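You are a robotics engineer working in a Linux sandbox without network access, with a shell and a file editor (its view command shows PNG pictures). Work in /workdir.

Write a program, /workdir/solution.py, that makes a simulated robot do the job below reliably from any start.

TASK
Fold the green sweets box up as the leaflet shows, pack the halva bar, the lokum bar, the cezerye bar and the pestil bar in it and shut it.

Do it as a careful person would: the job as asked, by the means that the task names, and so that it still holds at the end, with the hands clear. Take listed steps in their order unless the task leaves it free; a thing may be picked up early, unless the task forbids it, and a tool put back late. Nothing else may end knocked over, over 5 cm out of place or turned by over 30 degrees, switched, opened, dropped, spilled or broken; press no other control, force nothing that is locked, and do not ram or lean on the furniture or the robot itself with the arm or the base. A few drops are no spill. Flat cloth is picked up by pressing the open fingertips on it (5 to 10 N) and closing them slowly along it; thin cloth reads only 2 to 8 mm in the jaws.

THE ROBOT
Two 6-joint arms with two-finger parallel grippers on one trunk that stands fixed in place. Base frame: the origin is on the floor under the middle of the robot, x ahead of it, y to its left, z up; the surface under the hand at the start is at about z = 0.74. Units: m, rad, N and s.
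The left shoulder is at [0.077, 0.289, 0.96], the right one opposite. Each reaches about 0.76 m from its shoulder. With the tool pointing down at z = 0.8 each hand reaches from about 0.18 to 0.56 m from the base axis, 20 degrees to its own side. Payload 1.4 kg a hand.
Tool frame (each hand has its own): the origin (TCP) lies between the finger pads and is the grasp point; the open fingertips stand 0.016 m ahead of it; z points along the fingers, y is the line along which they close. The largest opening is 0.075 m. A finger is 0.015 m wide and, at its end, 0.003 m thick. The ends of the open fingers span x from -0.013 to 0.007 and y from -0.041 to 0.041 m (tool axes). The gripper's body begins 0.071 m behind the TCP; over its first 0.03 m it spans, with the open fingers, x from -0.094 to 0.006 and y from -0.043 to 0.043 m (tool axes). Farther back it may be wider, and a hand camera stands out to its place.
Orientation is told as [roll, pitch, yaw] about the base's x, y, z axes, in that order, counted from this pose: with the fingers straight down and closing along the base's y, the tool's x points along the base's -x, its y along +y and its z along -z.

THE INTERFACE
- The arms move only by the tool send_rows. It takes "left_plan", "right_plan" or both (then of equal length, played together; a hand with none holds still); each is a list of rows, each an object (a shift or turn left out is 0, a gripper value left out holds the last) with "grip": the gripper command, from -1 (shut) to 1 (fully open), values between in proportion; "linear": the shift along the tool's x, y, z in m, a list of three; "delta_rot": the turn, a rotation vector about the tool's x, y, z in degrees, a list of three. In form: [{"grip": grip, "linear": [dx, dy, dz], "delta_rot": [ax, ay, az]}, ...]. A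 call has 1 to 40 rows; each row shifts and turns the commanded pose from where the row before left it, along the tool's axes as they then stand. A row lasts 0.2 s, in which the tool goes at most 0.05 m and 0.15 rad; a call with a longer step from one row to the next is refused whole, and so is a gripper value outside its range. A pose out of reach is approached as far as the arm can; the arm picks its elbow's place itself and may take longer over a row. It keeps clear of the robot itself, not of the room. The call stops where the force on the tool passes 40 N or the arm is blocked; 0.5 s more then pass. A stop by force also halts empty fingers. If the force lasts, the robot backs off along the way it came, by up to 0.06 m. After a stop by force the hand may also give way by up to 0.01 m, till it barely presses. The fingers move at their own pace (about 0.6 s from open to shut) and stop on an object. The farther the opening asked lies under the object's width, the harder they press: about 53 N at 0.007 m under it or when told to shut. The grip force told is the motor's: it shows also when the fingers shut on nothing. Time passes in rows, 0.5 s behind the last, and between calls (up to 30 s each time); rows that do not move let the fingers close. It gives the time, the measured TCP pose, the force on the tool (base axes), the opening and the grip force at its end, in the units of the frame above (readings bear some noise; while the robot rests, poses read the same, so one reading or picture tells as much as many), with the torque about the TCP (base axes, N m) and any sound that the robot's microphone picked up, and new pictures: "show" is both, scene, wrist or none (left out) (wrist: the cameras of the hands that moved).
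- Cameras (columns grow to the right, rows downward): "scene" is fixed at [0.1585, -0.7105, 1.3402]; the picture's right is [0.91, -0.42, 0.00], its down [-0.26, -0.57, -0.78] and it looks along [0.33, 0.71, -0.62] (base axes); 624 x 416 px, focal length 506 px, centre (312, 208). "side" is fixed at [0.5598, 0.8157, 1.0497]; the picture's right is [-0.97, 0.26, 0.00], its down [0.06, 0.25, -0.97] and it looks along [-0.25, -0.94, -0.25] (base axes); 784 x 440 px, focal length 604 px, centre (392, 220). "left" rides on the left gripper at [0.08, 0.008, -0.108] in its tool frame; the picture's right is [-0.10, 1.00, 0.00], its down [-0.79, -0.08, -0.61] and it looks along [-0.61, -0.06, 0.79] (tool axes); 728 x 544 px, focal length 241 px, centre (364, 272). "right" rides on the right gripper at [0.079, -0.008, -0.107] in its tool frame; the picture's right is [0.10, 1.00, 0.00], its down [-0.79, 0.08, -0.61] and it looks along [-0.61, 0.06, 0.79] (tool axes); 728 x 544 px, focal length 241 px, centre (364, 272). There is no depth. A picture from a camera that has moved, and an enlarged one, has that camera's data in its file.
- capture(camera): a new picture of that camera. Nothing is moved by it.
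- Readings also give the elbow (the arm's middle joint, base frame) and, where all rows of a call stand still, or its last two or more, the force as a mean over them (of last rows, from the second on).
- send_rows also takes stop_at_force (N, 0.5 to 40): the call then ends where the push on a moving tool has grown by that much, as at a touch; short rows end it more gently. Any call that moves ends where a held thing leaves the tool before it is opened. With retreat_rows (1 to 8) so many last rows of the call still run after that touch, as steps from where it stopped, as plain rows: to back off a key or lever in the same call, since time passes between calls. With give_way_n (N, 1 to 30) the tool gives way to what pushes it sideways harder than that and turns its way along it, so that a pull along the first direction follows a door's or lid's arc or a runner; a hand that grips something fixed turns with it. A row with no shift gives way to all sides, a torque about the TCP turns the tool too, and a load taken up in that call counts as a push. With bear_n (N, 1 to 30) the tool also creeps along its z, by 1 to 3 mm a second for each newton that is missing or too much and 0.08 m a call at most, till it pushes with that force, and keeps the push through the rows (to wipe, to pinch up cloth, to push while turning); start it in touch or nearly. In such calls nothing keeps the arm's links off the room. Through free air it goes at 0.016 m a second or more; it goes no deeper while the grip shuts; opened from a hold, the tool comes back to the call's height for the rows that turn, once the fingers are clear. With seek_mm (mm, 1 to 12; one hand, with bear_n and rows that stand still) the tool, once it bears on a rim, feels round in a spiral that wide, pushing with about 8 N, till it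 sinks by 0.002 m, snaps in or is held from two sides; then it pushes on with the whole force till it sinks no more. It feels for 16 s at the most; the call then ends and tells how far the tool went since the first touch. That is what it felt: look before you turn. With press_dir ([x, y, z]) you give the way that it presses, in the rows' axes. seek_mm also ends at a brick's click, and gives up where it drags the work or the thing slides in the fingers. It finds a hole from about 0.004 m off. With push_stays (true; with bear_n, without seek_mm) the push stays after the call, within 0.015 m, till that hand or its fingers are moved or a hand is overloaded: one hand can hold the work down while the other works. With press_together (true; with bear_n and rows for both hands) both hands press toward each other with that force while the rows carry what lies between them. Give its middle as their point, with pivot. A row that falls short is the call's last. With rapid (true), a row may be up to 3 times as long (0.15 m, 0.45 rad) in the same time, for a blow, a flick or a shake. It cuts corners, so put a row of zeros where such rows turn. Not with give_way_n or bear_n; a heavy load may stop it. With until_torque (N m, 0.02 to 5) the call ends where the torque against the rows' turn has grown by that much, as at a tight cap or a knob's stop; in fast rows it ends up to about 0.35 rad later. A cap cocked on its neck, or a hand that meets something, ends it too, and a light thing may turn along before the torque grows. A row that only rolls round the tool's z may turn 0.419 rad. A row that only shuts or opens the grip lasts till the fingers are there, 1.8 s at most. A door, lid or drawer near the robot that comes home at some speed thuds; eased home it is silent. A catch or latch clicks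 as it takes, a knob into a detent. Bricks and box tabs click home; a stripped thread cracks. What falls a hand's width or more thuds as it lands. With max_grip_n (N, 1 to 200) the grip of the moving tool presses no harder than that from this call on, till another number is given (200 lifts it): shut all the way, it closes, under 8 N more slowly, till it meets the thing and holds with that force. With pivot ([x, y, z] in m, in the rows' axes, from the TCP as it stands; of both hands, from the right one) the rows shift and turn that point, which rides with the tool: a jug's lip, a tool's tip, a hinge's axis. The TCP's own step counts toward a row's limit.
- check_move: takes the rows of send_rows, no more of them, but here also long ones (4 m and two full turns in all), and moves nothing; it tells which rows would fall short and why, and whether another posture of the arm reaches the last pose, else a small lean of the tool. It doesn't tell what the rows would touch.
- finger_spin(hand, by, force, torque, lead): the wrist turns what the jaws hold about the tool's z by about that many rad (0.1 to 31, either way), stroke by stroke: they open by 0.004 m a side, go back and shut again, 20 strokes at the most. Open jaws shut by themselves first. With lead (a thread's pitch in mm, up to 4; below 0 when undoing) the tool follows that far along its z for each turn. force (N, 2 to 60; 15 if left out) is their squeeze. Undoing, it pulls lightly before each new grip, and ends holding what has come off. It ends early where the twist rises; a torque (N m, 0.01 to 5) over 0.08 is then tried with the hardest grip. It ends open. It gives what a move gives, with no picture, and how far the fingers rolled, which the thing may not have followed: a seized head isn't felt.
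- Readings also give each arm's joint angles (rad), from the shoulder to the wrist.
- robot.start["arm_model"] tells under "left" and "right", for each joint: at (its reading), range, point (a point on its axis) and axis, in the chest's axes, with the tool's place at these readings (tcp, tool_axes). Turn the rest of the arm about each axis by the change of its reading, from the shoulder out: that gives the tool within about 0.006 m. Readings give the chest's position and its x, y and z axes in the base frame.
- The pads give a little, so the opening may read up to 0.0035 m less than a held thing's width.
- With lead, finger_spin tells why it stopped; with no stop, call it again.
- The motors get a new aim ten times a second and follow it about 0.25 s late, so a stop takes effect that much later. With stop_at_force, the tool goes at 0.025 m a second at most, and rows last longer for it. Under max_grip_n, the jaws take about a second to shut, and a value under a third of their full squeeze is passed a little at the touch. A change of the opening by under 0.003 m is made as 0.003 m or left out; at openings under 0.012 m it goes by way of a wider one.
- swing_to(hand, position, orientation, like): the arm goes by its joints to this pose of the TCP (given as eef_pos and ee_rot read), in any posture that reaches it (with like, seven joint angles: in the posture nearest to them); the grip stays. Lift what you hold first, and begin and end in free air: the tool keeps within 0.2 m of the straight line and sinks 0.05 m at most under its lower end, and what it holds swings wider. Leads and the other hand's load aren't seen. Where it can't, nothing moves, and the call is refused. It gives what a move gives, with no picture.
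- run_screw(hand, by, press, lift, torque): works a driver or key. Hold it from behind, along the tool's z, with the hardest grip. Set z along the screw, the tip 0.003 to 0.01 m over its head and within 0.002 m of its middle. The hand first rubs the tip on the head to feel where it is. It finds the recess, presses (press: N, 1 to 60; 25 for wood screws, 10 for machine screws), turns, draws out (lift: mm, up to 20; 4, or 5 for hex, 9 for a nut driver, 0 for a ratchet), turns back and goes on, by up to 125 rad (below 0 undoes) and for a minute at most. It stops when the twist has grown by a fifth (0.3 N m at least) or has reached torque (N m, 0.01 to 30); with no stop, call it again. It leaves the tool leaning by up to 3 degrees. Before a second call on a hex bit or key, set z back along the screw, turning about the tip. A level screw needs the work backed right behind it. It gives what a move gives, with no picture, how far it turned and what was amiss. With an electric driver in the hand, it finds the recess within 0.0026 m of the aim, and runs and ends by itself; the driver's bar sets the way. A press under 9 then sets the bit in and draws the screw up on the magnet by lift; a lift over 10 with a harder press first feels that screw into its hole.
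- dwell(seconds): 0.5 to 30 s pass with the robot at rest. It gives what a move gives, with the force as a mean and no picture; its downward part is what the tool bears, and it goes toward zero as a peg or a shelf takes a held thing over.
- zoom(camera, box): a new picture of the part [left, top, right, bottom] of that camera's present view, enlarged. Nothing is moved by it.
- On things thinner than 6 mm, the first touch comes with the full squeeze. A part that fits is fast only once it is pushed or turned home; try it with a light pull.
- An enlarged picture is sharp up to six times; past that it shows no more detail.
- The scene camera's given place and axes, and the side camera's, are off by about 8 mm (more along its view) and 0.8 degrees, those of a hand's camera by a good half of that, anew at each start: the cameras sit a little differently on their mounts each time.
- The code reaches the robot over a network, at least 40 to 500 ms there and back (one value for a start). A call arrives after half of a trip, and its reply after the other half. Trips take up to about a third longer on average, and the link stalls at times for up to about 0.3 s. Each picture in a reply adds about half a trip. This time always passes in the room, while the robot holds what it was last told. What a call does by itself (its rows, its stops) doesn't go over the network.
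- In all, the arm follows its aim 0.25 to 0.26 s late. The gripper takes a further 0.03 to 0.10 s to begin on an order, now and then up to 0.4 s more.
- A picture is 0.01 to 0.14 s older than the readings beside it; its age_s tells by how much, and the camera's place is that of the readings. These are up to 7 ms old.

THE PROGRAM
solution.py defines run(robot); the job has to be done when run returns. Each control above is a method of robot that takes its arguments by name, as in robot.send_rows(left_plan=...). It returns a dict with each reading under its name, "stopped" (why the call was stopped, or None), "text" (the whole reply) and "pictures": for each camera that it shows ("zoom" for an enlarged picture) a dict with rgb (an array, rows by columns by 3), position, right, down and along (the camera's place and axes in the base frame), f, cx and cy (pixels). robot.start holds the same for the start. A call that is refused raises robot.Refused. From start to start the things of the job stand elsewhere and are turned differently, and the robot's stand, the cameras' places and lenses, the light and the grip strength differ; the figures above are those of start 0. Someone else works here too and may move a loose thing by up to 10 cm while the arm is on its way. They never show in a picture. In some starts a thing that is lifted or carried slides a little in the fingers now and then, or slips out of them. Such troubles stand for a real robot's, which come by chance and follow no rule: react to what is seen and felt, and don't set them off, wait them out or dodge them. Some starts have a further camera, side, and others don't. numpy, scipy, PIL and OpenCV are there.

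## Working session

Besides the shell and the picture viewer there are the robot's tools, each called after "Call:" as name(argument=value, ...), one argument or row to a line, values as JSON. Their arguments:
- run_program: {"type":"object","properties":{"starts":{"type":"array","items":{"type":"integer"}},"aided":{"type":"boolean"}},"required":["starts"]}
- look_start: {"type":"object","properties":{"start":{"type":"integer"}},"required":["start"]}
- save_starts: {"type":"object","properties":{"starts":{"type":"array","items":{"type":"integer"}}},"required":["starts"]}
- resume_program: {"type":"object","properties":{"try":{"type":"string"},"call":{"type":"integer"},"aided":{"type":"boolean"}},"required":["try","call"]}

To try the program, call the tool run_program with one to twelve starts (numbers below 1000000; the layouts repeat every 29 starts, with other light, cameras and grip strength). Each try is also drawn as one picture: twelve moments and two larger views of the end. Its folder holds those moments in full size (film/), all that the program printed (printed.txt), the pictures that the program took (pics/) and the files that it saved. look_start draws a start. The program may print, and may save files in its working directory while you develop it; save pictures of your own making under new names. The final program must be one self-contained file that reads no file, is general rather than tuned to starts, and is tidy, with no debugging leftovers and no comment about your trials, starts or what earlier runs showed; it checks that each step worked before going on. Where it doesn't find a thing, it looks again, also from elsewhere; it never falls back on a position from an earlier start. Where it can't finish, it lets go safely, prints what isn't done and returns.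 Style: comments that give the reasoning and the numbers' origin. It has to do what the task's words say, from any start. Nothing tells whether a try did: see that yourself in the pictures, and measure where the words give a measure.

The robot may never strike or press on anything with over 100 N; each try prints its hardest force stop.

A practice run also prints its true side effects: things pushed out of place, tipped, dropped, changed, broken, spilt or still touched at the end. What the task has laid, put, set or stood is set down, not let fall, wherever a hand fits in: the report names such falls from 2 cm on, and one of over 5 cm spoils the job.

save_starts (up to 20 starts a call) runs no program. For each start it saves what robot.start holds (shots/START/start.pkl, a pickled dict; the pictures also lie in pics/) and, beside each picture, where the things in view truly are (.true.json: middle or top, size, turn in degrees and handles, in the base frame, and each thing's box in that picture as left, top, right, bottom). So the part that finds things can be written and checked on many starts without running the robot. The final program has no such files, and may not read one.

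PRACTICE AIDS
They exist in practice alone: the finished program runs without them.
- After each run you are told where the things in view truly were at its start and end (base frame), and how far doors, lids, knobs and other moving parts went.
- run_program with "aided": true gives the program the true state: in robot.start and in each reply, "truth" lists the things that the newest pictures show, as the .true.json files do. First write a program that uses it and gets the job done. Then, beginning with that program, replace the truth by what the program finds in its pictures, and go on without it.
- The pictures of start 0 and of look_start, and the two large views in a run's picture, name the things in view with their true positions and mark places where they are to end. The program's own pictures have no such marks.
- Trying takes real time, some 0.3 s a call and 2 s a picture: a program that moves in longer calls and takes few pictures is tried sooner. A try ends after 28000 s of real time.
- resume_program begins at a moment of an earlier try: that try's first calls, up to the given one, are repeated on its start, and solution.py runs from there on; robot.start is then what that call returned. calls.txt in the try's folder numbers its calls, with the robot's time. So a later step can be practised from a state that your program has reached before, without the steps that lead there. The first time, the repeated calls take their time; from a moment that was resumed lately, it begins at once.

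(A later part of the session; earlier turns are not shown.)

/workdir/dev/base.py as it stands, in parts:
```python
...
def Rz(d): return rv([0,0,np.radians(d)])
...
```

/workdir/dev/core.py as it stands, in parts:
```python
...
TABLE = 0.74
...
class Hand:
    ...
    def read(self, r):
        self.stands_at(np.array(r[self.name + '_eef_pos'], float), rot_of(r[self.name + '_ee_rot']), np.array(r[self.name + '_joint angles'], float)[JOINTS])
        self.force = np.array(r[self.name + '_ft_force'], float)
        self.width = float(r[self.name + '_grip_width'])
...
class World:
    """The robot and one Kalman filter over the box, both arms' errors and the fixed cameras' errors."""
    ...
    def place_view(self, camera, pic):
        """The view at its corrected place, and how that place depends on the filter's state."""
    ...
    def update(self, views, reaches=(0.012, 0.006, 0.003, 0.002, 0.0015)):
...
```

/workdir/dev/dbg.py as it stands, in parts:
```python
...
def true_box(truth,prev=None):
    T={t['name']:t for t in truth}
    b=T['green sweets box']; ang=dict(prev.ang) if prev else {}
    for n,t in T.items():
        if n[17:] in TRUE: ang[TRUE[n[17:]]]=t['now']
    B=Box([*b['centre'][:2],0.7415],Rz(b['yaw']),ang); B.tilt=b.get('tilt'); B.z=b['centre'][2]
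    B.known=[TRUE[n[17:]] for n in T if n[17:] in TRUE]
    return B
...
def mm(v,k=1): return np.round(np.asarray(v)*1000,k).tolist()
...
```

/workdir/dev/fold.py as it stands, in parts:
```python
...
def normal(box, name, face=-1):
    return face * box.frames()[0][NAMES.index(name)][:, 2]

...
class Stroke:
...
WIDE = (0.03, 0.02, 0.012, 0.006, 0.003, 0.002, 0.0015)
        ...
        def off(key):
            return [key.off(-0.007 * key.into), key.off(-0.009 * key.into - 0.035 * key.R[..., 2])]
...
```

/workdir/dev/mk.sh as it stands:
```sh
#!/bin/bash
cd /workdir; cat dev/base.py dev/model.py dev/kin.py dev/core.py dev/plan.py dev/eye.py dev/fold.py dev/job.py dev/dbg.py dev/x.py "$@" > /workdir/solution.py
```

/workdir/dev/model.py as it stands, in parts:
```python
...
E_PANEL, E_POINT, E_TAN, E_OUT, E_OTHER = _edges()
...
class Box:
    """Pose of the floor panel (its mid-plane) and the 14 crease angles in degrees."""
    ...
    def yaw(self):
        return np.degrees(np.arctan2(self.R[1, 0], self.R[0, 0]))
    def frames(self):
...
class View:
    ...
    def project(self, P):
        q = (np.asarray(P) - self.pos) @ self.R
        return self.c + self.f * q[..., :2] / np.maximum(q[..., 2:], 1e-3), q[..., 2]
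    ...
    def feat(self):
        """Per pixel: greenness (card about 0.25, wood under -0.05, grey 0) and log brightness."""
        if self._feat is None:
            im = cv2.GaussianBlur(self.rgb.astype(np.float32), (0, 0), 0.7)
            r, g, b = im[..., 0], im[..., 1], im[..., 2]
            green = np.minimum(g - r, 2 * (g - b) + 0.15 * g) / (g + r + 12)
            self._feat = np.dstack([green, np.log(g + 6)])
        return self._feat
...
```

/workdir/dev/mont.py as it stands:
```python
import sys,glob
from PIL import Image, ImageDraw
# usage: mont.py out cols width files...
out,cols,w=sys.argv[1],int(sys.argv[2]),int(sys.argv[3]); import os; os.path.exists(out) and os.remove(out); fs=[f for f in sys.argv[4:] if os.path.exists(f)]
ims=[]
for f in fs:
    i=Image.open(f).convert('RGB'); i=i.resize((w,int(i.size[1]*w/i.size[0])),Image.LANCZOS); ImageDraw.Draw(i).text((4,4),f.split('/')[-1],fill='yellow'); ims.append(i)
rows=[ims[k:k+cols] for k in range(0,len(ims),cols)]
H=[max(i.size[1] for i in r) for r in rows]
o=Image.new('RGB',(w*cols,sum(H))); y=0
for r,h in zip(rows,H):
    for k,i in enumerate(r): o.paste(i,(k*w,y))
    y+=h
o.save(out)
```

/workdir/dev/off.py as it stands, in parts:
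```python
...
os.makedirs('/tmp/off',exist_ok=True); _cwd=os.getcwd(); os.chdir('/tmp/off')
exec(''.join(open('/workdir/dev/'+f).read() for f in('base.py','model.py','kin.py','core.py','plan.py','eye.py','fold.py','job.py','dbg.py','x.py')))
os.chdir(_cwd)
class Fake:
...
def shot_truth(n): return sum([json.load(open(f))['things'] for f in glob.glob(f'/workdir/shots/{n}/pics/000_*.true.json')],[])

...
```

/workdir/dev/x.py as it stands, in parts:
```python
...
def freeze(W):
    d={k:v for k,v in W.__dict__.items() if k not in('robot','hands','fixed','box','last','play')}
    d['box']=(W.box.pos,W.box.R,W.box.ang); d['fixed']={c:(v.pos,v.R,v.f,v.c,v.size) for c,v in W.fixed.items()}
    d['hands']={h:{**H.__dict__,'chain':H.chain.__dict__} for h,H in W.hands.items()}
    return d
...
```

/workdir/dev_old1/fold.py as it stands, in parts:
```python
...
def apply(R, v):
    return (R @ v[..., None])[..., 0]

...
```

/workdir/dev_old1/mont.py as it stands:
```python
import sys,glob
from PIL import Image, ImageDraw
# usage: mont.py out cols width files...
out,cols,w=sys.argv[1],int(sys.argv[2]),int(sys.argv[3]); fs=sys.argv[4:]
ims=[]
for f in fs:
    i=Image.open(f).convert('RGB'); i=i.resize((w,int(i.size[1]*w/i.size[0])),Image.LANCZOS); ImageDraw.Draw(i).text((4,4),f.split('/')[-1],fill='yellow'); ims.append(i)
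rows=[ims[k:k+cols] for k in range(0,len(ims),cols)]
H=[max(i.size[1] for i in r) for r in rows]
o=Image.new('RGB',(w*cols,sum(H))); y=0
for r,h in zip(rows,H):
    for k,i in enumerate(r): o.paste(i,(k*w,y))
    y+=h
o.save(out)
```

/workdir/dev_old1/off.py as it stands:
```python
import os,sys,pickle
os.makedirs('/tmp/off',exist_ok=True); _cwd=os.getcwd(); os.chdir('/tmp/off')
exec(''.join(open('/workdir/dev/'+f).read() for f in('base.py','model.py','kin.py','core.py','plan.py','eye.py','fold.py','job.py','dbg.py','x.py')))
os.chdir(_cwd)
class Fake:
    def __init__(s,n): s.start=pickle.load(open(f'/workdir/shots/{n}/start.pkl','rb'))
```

View /workdir/runs/082_start20/film.png

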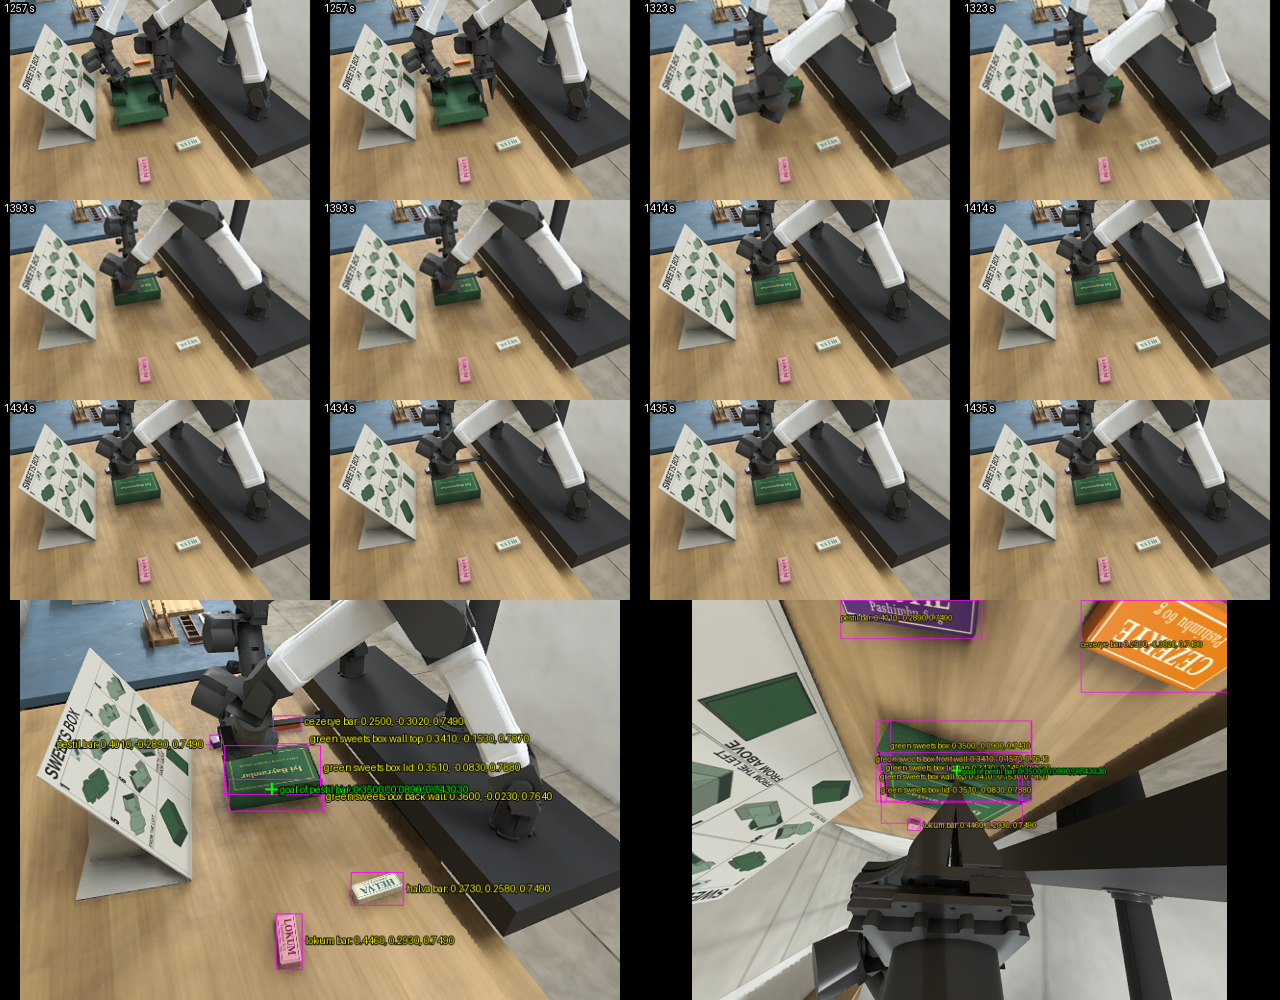

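```bash
cd /workdir && ls shots/3/pics; python3 dev/mont.py /tmp/m1.png 5 400 $(for i in $(seq 0 28); do echo shots/$i/pics/000_scene.png; done); python3 dev/mont.py /tmp/m2.png 4 480 $(for i in 1 5 7 9 13 19 23 26; do echo shots/$i/pics/000_left.png shots/$i/pics/000_right.png; done); cat shots/7/pics/000_left.true.json | head -50
```

```text
000_left.json
000_left.png
000_left.true.json
000_right.json
000_right.png
000_right.true.json
000_scene.json
000_scene.png
000_scene.true.json
000_side.json
000_side.png
000_side.true.json
{"time_s": 0.0, "things": [{"name": "green sweets box", "centre": [0.394, -0.186, 0.741], "size": [0.193, 0.133, 0.003], "yaw": 9.0, "tilt": 0, "foot_top_z": [0.74, 0.743], "box": [186, 195, 328, 300]}, {"name": "halva bar", "centre": [0.297, 0.228, 0.749], "size": [0.085, 0.032, 0.019], "yaw": 61.0, "tilt": 0, "foot_top_z": [0.74, 0.759], "box": [512, 109, 598, 163]}, {"name": "green sweets box inside", "top": [0.394, -0.184, 0.743], "size": [0.166, 0.096], "yaw": 9.0}, {"name": "lokum bar", "centre": [0.627, 0.201, 0.749], "size": [0.085, 0.032, 0.019], "yaw": -118.0, "tilt": 0, "foot_top_z": [0.74, 0.759]}, {"name": "cezerye bar", "centre": [0.319, -0.429, 0.749], "size": [0.085, 0.032, 0.019], "yaw": -13.0, "tilt": 0, "foot_top_z": [0.74, 0.759], "box": [61, 231, 127, 280]}, {"name": "pestil bar", "centre": [0.487, -0.405, 0.749], "size": [0.085, 0.032, 0.019], "yaw": -77.0, "tilt": 0, "foot_top_z": [0.74, 0.759], "box": [162, 306, 208, 333]}, {"name": "green sweets box left lid wing", "centre": [0.259, -0.029, 0.741], "handles": [[0.245, -0.021, 0.741]], "moves": "turns", "axis": [-0.16, 0.99, 0.0], "pivot": [0.276, -0.029, 0.741], "now": 0.0, "shut_open": [90.0, 0.0], "box": [294, 122, 375, 185]}, {"name": "green sweets box lid", "centre":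 [0.367, -0.015, 0.741], "moves": "turns", "axis": [0.99, 0.16, 0.0], "pivot": [0.376, -0.076, 0.741], "now": -0.0, "shut_open": [90.0, 0.0], "box": [293, 147, 417, 281]}, {"name": "green sweets box lid flap", "centre": [0.354, 0.064, 0.741], "handles": [[0.352, 0.075, 0.741]], "moves": "turns", "axis": [0.99, 0.16, 0.0], "pivot": [0.357, 0.046, 0.741], "now": 0.0, "shut_open": [90.0, 0.0], "box": [382, 149, 437, 258]}, {"name": "green sweets box left back ear", "centre": [0.263, -0.117, 0.741], "handles": [[0.269, -0.097, 0.741]], "moves": "turns", "axis": [0.99, 0.16, 0.0], "pivot": [0.266, -0.142, 0.741], "now": 0.0, "shut_open": [90.0, 0.0], "box": [238, 155, 292, 194]}, {"name": "green sweets box back wall", "centre": [0.38, -0.098, 0.741], "moves": "turns", "axis": [0.99, 0.16, 0.0], "pivot": [0.383, -0.12, 0.741], "now": -0.0, "shut_open": [90.0, 0.0], "box": [262, 183, 351, 289]}, {"name": "green sweets box left front ear", "centre": [0.291, -0.295, 0.741], "handles": [[0.304, -0.316, 0.741]], "moves": "turns", "axis": [-0.99, -0.16, 0.0], "pivot": [0.286, -0.267, 0.741], "now": -0.0, "shut_open": [90.0, 0.0], "box": [138, 202, 186, 239]}, {"name": "green sweets box left side", "centre": [0.276, -0.205, 0.741], "moves": "turns", "axis": [-0.16, 0.99, 0.0], "pivot": [0.299, -0.201, 0.741], "now": 0.0, "shut_open": [90.0, 0.0], "box": [161, 164, 260, 228]}, {"name": "green sweets box front wall", "centre": [0.408, -0.274, 0.741], "moves": "turns", "axis": [-0.99, -0.16, 0.0], "pivot": [0.405, -0.251, 0.741], "now": -0.0, "shut_open": [90.0, 0.0], "box": [163, 228, 258, 312]}, {"name": "green sweets box wall top", "centre": [0.412, -0.299, 0.741], "moves": "turns", "axis": [-0.99, -0.16, 0.0], "pivot": [0.412, -0.296, 0.741], "now": -0.0, "shut_open": [90.0, 0.0], "box":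 [162, 240, 246, 314]}, {"name": "green sweets box inner wall", "centre": [0.416, -0.324, 0.741], "handles": [[0.419, -0.338, 0.741]], "moves": "turns", "axis": [-0.99, -0.16, 0.0], "pivot": [0.413, -0.303, 0.741], "now": 0.0, "shut_open": [90.0, 0.0], "box": [144, 241, 244, 319]}]}
```

View /tmp/m1.png

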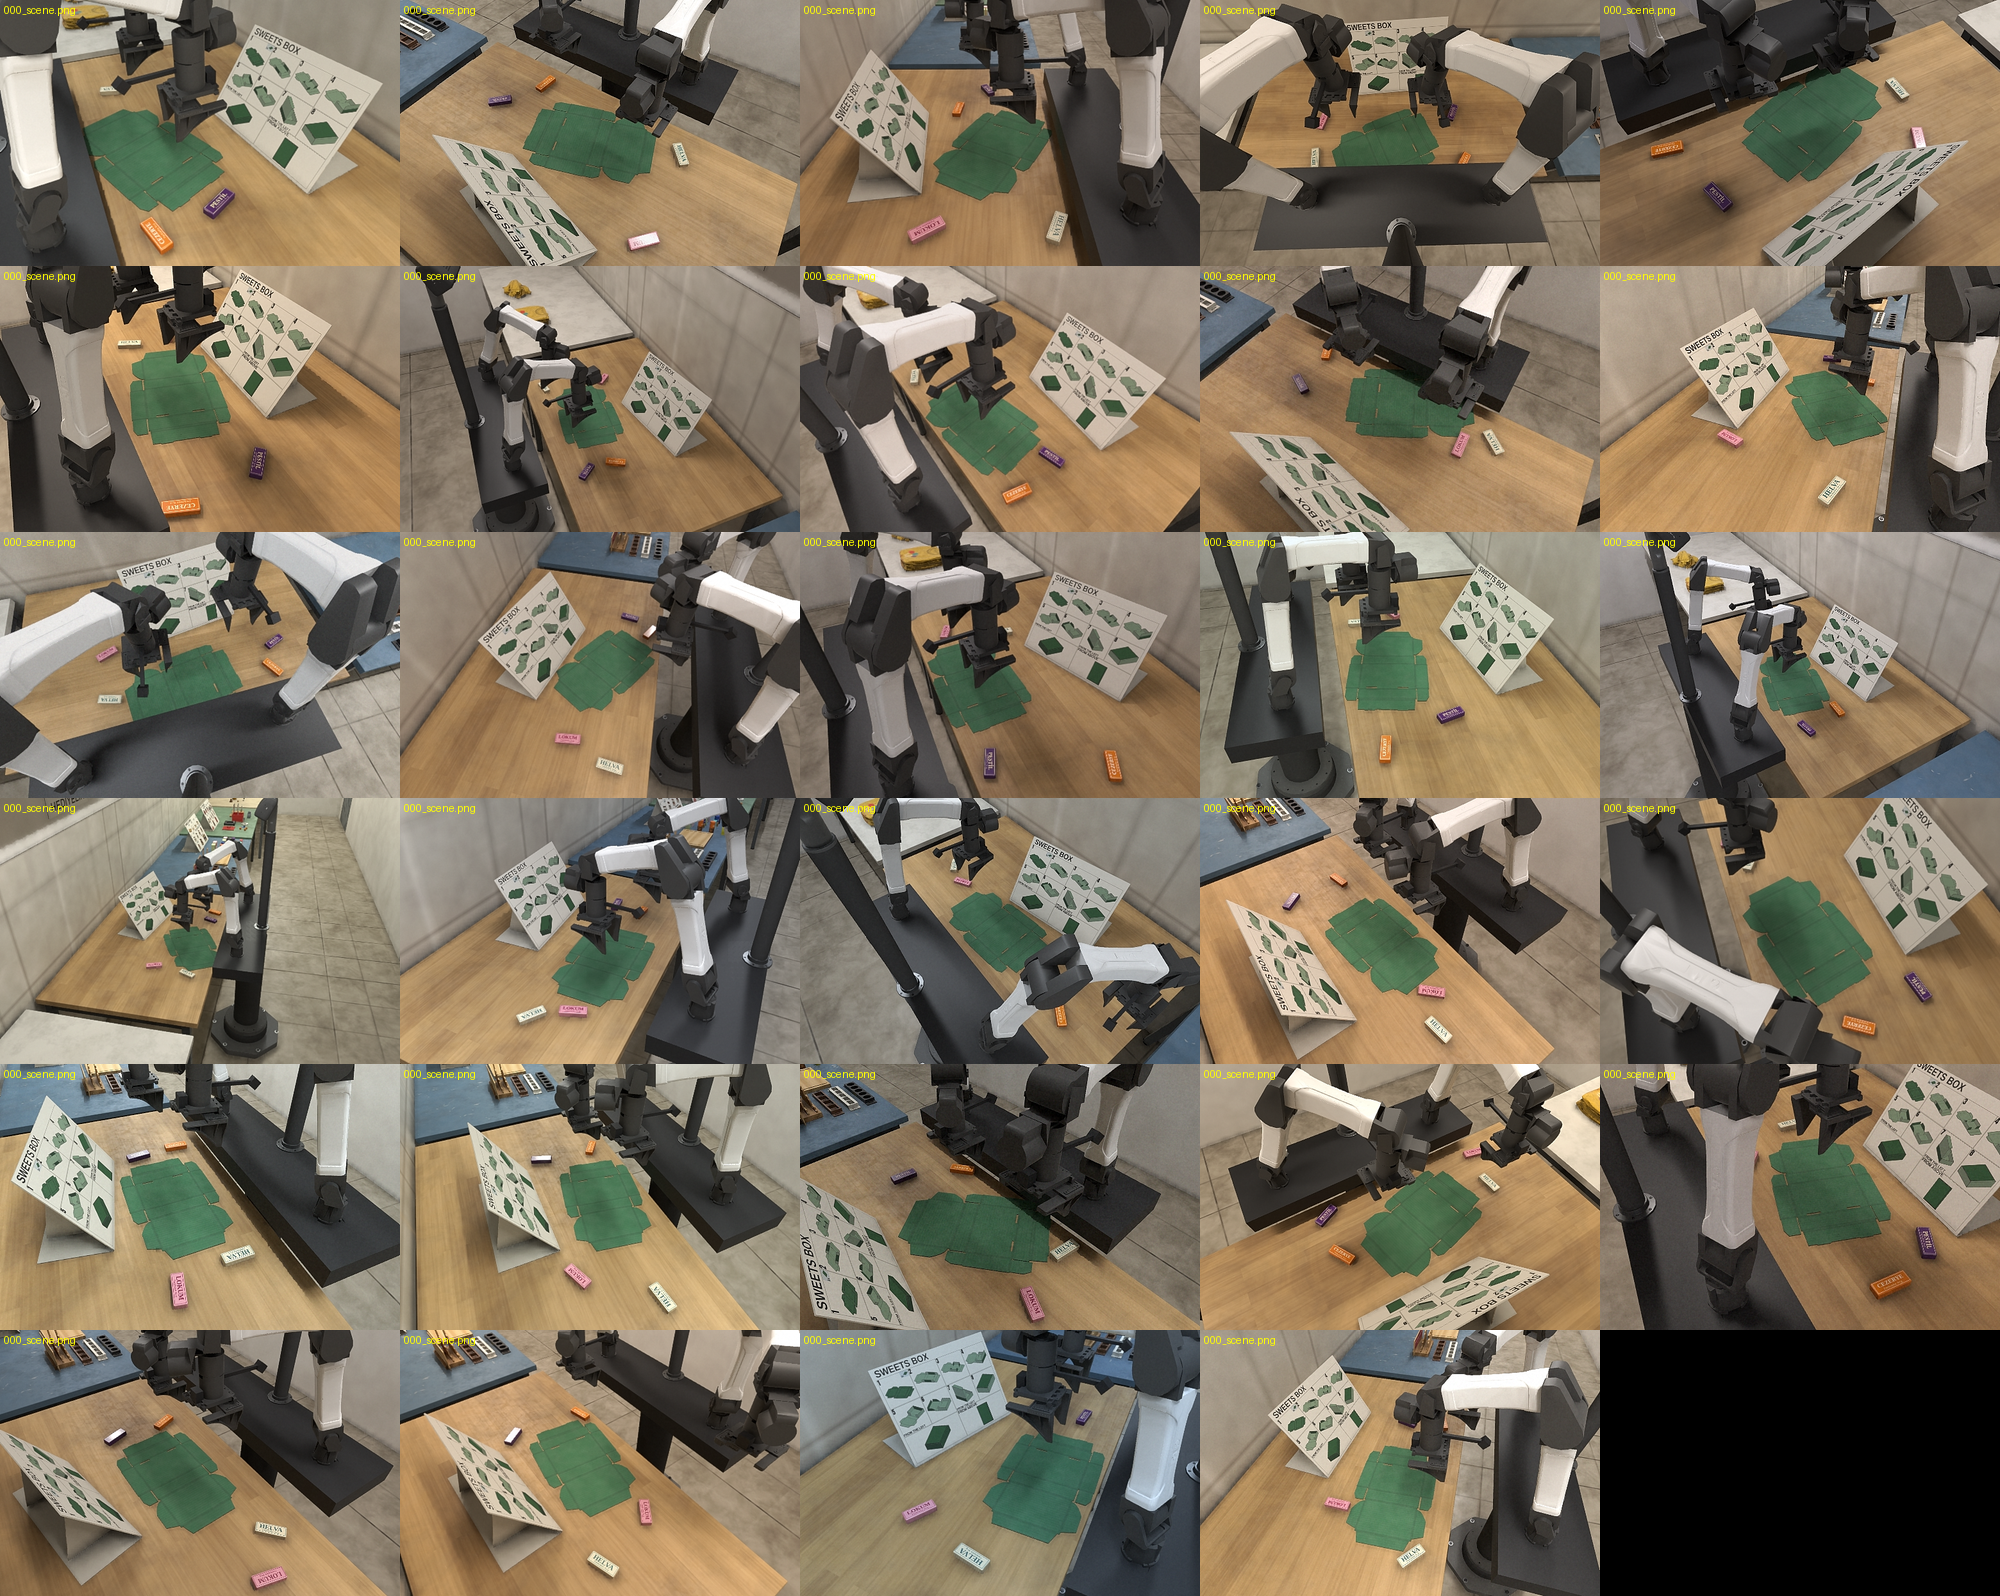

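View /tmp/m2.png

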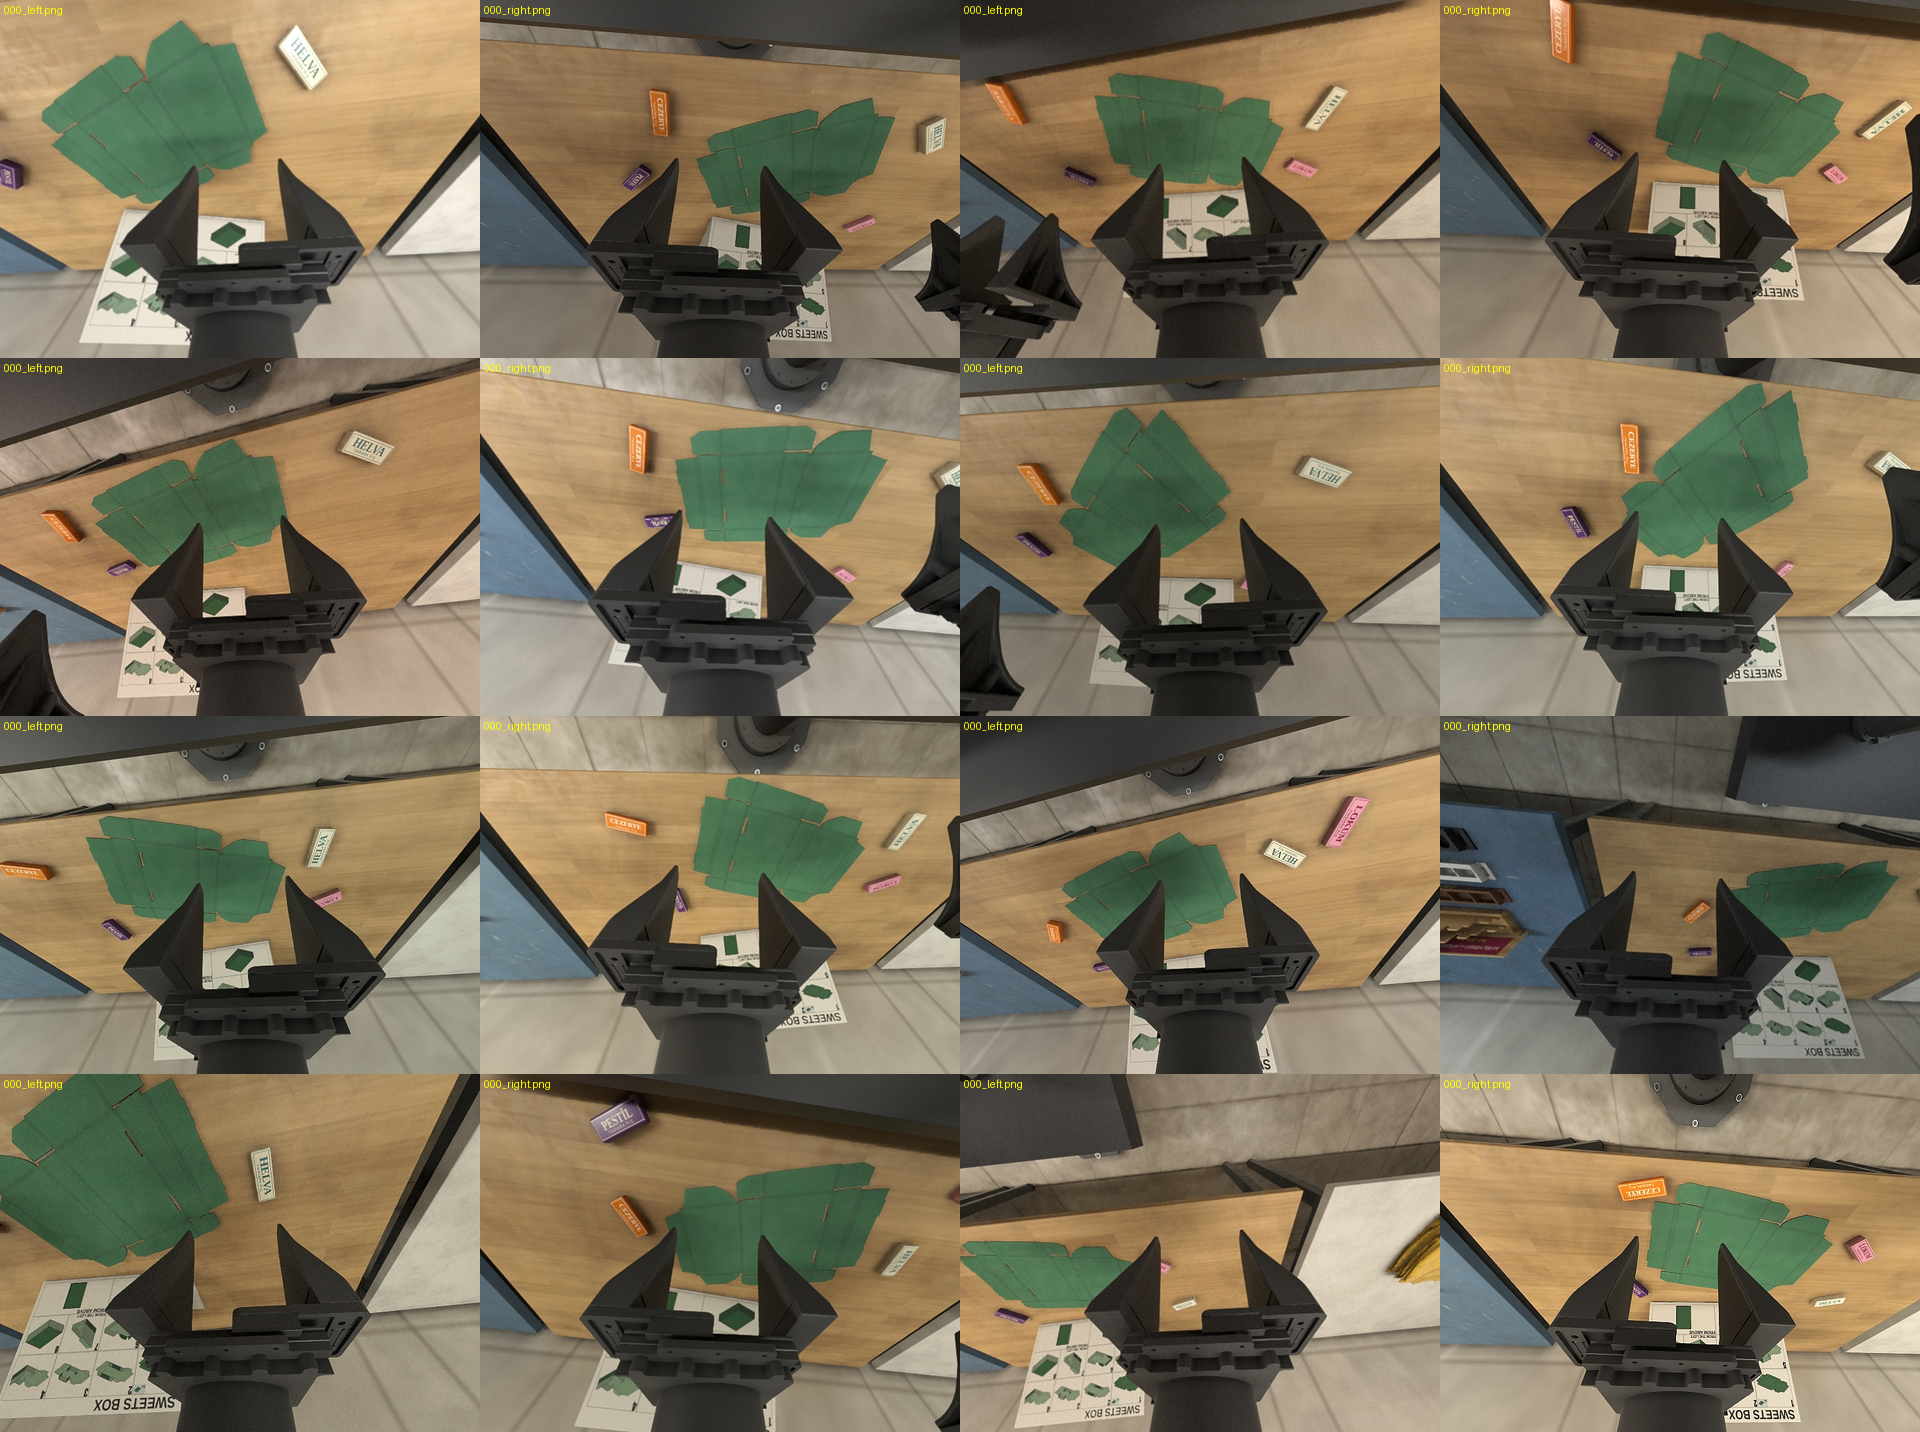

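```bash
cd /workdir && sed -n 278,290p dev/core.py; cat > dev/see.py <<'EOF'

# ---------------------------------------------------------------- finding things
def placed(points, poses):
    """Points (in a thing's axes, z from the table) at each of its poses x, y, yaw."""
    c, s = np.cos(np.radians(poses[:, 2:])), np.sin(np.radians(poses[:, 2:]))
    x, y, z = points.T
    return np.stack([poses[:, :1] + c * x - s * y, poses[:, 1:2] + s * x + c * y, TABLE + z + 0 * c], -1)

def search(score, middle, half, count):
    """The pose with the best score within a range, by sampling ever closer round the best few."""
    rng = np.random.default_rng(0)
    poses = middle + rng.uniform(-1, 1, (count, 3)) * half
    spread = np.array(half) / count ** (1 / 3) * 2
    for keep in (30, 12, 6, 3, 2, 1):
        best = poses[np.argsort(-np.concatenate([score(poses[i:i + 2000]) for i in range(0, len(poses), 2000)]))[:keep]]
        poses = np.r_[best, np.repeat(best, 600 // keep, 0) + rng.normal(0, 1, (600, 3)) * spread]
        spread = spread * 0.5
    return best[0], score(best)[0]

def sampled(view, image, P):
    """An image's values at points, and 0 where they are out of the picture."""
    uv = view.project(P)[0].astype(np.float32)
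    return cv2.remap(image, uv[..., 0], uv[..., 1], cv2.INTER_LINEAR, borderValue=0)

def unhidden(view):
    """1 where the picture shows no arm."""
    mask = np.ones(view.rgb.shape[:2], np.float32)
    centres, radii = view.balls
    uv, depth = view.project(centres)
    for c, d, r, far in zip(uv, depth, radii, np.linalg.norm(centres - view.pos, axis=1)):
        if d > r and far > r + 0.03:
            cv2.circle(mask, np.round(c).astype(int).tolist(), int(view.f * r * np.sqrt(far / d) / d) + 2, 0, -1)
    return mask

def find_box(box, views, half, count):
    """The box, folded as it is, at the place where most of its outline's inner side is green in the pictures."""
    Rs, ts = box.frames()
    rim = (ts[E_PANEL] + apply(Rs[E_PANEL], E_POINT - 0.004 * E_OUT))[E_OTHER < 0][::4]
    rim = (rim - [*box.pos[:2], TABLE]) @ box.R
    images = [cv2.GaussianBlur(np.clip((v.feat[..., 0] - 0.06) * 20, -1, 1) * unhidden(v), (0, 0), 1.5) for v in views]
    def score(poses):
        P = placed(rim, poses)
        return np.mean([sampled(v, image, P).mean(1) for v, image in zip(views, images)], 0)
    (x, y, yaw), match = search(score, np.r_[box.pos[:2], box.yaw], half, count)
    return Box([x, y, box.pos[2]], Rz(yaw), box.ang), match
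EOF
sed -i "s/'eye.py','fold.py'/'eye.py','see.py','fold.py'/" dev/off.py; sed -i "s#dev/eye.py dev/fold.py#dev/eye.py dev/see.py dev/fold.py#" dev/mk.sh
cat > /tmp/t3.py <<'EOF'
exec(open('/workdir/dev/off.py').read())
out={}
for n in range(29):
    rb=Fake(n); W=World(rb); T=true_box(shot_truth(n)); t=time.time()
    W.box=Box([0.38,0,0.7415],np.eye(3))
    views=[W.place_view(c,p) for c,p in rb.start['pictures'].items()]
    W.box,m=find_box(W.box,views,(0.2,0.3,180),12000); t1=time.time()-t
    e0=mm(W.box.pos-T.pos,0)[:2],round((W.box.yaw-T.yaw+180)%360-180)
    info=W.update(views,WIDE)
    print(n,len(views),round(m,2),*e0,'->',mm(W.box.pos-T.pos,0),round((W.box.yaw-T.yaw+180)%360-180,1),info['all'],round(t1,1),round(time.time()-t,1))
    out[n]=freeze(W)
pickle.dump(out,open('/tmp/starts.pkl','wb'))
EOF
python3 /tmp/t3.py
```

```text
            P = ts[k] + np.einsum('nij,nj->ni', Rs[k], e['flat'][m])
            q, n = (P - v.pos) @ v.R, e['normal'][m]
            g = np.c_[n, -np.sum(n * q[:, :2], 1) / q[:, 2]] @ v.R.T    # metres across the edge per metre of the point
            J = np.zeros((len(P), len(x)))
            J[:, :3], J[:, 3] = g, np.cross(P - b.pos, g)[:, 2]
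            for j, name in enumerate(HINGES):
                R, t = Rs[j + 1], ts[j + 1]
                J[:, 4 + j] = RIDES[j + 1, k] * (np.cross(P - t - R @ PANELS[name]['pivot'], g) @ (R @ PANELS[name]['axis']))
            J[:, nb + 6 * i:nb + 6 * i + 6] = -np.c_[g, np.cross(P - v.pos, g)]
            rs.append(-off[m] / scale), Js.append(J), ws.append(w[m]), noises.append(np.hypot(0.0005, 0.7 / scale))
            panels.append(k), seen.append(E_PANEL[e['k']])
        r, J, weight, noise, panel, seen = map(np.concatenate, (rs, Js, ws, noises, panels, seen))
        dx = np.zeros(len(x))
0 4 0.44 [-57.0, 18.0] 45 -> [-36.0, 33.0, 0.0] 40.8 (64, 1127) 0.3 0.4
1 4 0.44 [-23.0, 96.0] 179 -> [-32.0, 105.0, -0.0] 178.9 (266, 1300) 0.2 0.4
2 4 0.41 [56.0, 2.0] -43 -> [45.0, -11.0, 0.0] -41.5 (78, 1323) 0.2 0.4
3 4 0.43 [-63.0, 93.0] -177 -> [-52.0, 96.0, 0.0] -177.8 (255, 1280) 0.2 0.4
4 4 0.45 [-72.0, 43.0] 39 -> [-59.0, 45.0, 0.0] 37.2 (58, 1117) 0.2 0.4
5 4 0.42 [30.0, 61.0] -79 -> [23.0, 61.0, 0.0] -79.3 (99, 1354) 0.3 0.4
6 4 0.3 [33.0, 5.0] -57 -> [26.0, -6.0, -0.0] -55.9 (67, 1261) 0.2 0.4
7 4 0.35 [31.0, 61.0] -37 -> [15.0, 55.0, 0.0] -34.0 (72, 1225) 0.3 0.4
8 4 0.41 [-47.0, 45.0] 18 -> [-13.0, 24.0, -0.0] 2.6 (322, 1199) 0.2 0.4
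9 4 0.35 [48.0, -7.0] 40 -> [36.0, -19.0, -0.0] 37.1 (56, 1337) 0.2 0.4
10 4 0.4 [-54.0, 31.0] 43 -> [-42.0, 25.0, 0.0] 42.0 (56, 1183) 0.2 0.4
11 4 0.33 [47.0, 23.0] -41 -> [35.0, 29.0, 0.0] -42.5 (115, 1288) 0.3 0.4
12 4 0.37 [4.0, 27.0] -11 -> [10.0, 6.0, 0.0] -0.4 (1037, 1297) 0.3 0.4
13 4 0.41 [15.0, 103.0] -178 -> [19.0, 118.0, 0.0] -176.7 (316, 1324) 0.2 0.4
14 4 0.41 [47.0, 80.0] -88 -> [38.0, 70.0, 1.0] -87.9 (145, 1292) 0.3 0.4
15 4 0.34 [-10.0, 67.0] -84 -> [-3.0, 66.0, -0.0] -86.1 (150, 1300) 0.2 0.4
16 4 0.39 [33.0, 20.0] -91 -> [21.0, 2.0, 0.0] -91.0 (153, 1281) 0.2 0.4
17 4 0.38 [-41.0, 38.0] 78 -> [-33.0, 14.0, 0.0] 88.6 (141, 1056) 0.3 0.4
18 4 0.39 [25.0, 40.0] -101 -> [21.0, 25.0, -0.0] -93.0 (144, 1308) 0.2 0.4
19 4 0.49 [22.0, 1.0] 1 -> [-2.0, -2.0, -1.0] 0.4 (1087, 1204) 0.3 0.4
20 4 0.44 [-8.0, 99.0] -178 -> [9.0, 109.0, 0.0] -179.4 (295, 1394) 0.2 0.4
21 4 0.41 [52.0, 74.0] -112 -> [50.0, 79.0, -0.0] -113.4 (65, 1373) 0.3 0.4
22 4 0.38 [93.0, -32.0] 39 -> [87.0, -51.0, 0.0] 36.1 (69, 1310) 0.2 0.4
23 4 0.4 [-37.0, -63.0] -127 -> [-30.0, -67.0, 0.0] -128.2 (78, 1152) 0.3 0.4
24 4 0.46 [52.0, 117.0] 174 -> [48.0, 104.0, -0.0] 175.8 (282, 1297) 0.2 0.4
25 4 0.51 [4.0, 16.0] 1 -> [-2.0, 0.0, 1.0] 0.7 (1249, 1372) 0.2 0.4
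26 4 0.46 [-1.0, 5.0] 0 -> [8.0, 1.0, -0.0] -0.3 (1112, 1271) 0.2 0.4
27 4 0.51 [14.0, -10.0] 1 -> [7.0, 1.0, -0.0] 0.3 (1318, 1405) 0.2 0.4
28 4 0.39 [25.0, 126.0] 169 -> [4.0, 113.0, -0.0] 177.8 (285, 1206) 0.2 0.4
```

```bash
cd /workdir && cat > /tmp/t4.py <<'EOF'
exec(open('/workdir/dev/off.py').read())
ims=[]
for n in (0,5):
    rb=Fake(n); W=World(rb); T=true_box(shot_truth(n)); t=time.time()
    W.box=Box([0.38,0,0.7415],np.eye(3))
    views=[W.place_view(c,p) for c,p in rb.start['pictures'].items()]
    print(find_box(T,views,(0.001,0.001,0.1),100)[1],find_box(T,views,(0.02,0.02,5),1000)[1],[round(find_box(T,[v],(0.02,0.02,5),1000)[1],2) for v in views])
    for v in views:
        im=(np.clip((v.feat[..., 0] - 0.06) * 20, -1, 1) * unhidden(v)*127+128).astype(np.uint8)
        cv2.imwrite(f'/tmp/g_{n}_{v.camera}.png',im)
EOF
python3 /tmp/t4.py; python3 dev/mont.py /tmp/m.png 4 450 /tmp/g_*.png
```

```text
0.25973082 0.40291944 [np.float32(0.33), np.float32(0.51), np.float32(0.56), np.float32(0.79)]
0.33997148 0.36076146 [np.float32(0.71), np.float32(0.68), np.float32(0.16), np.float32(0.85)]
```

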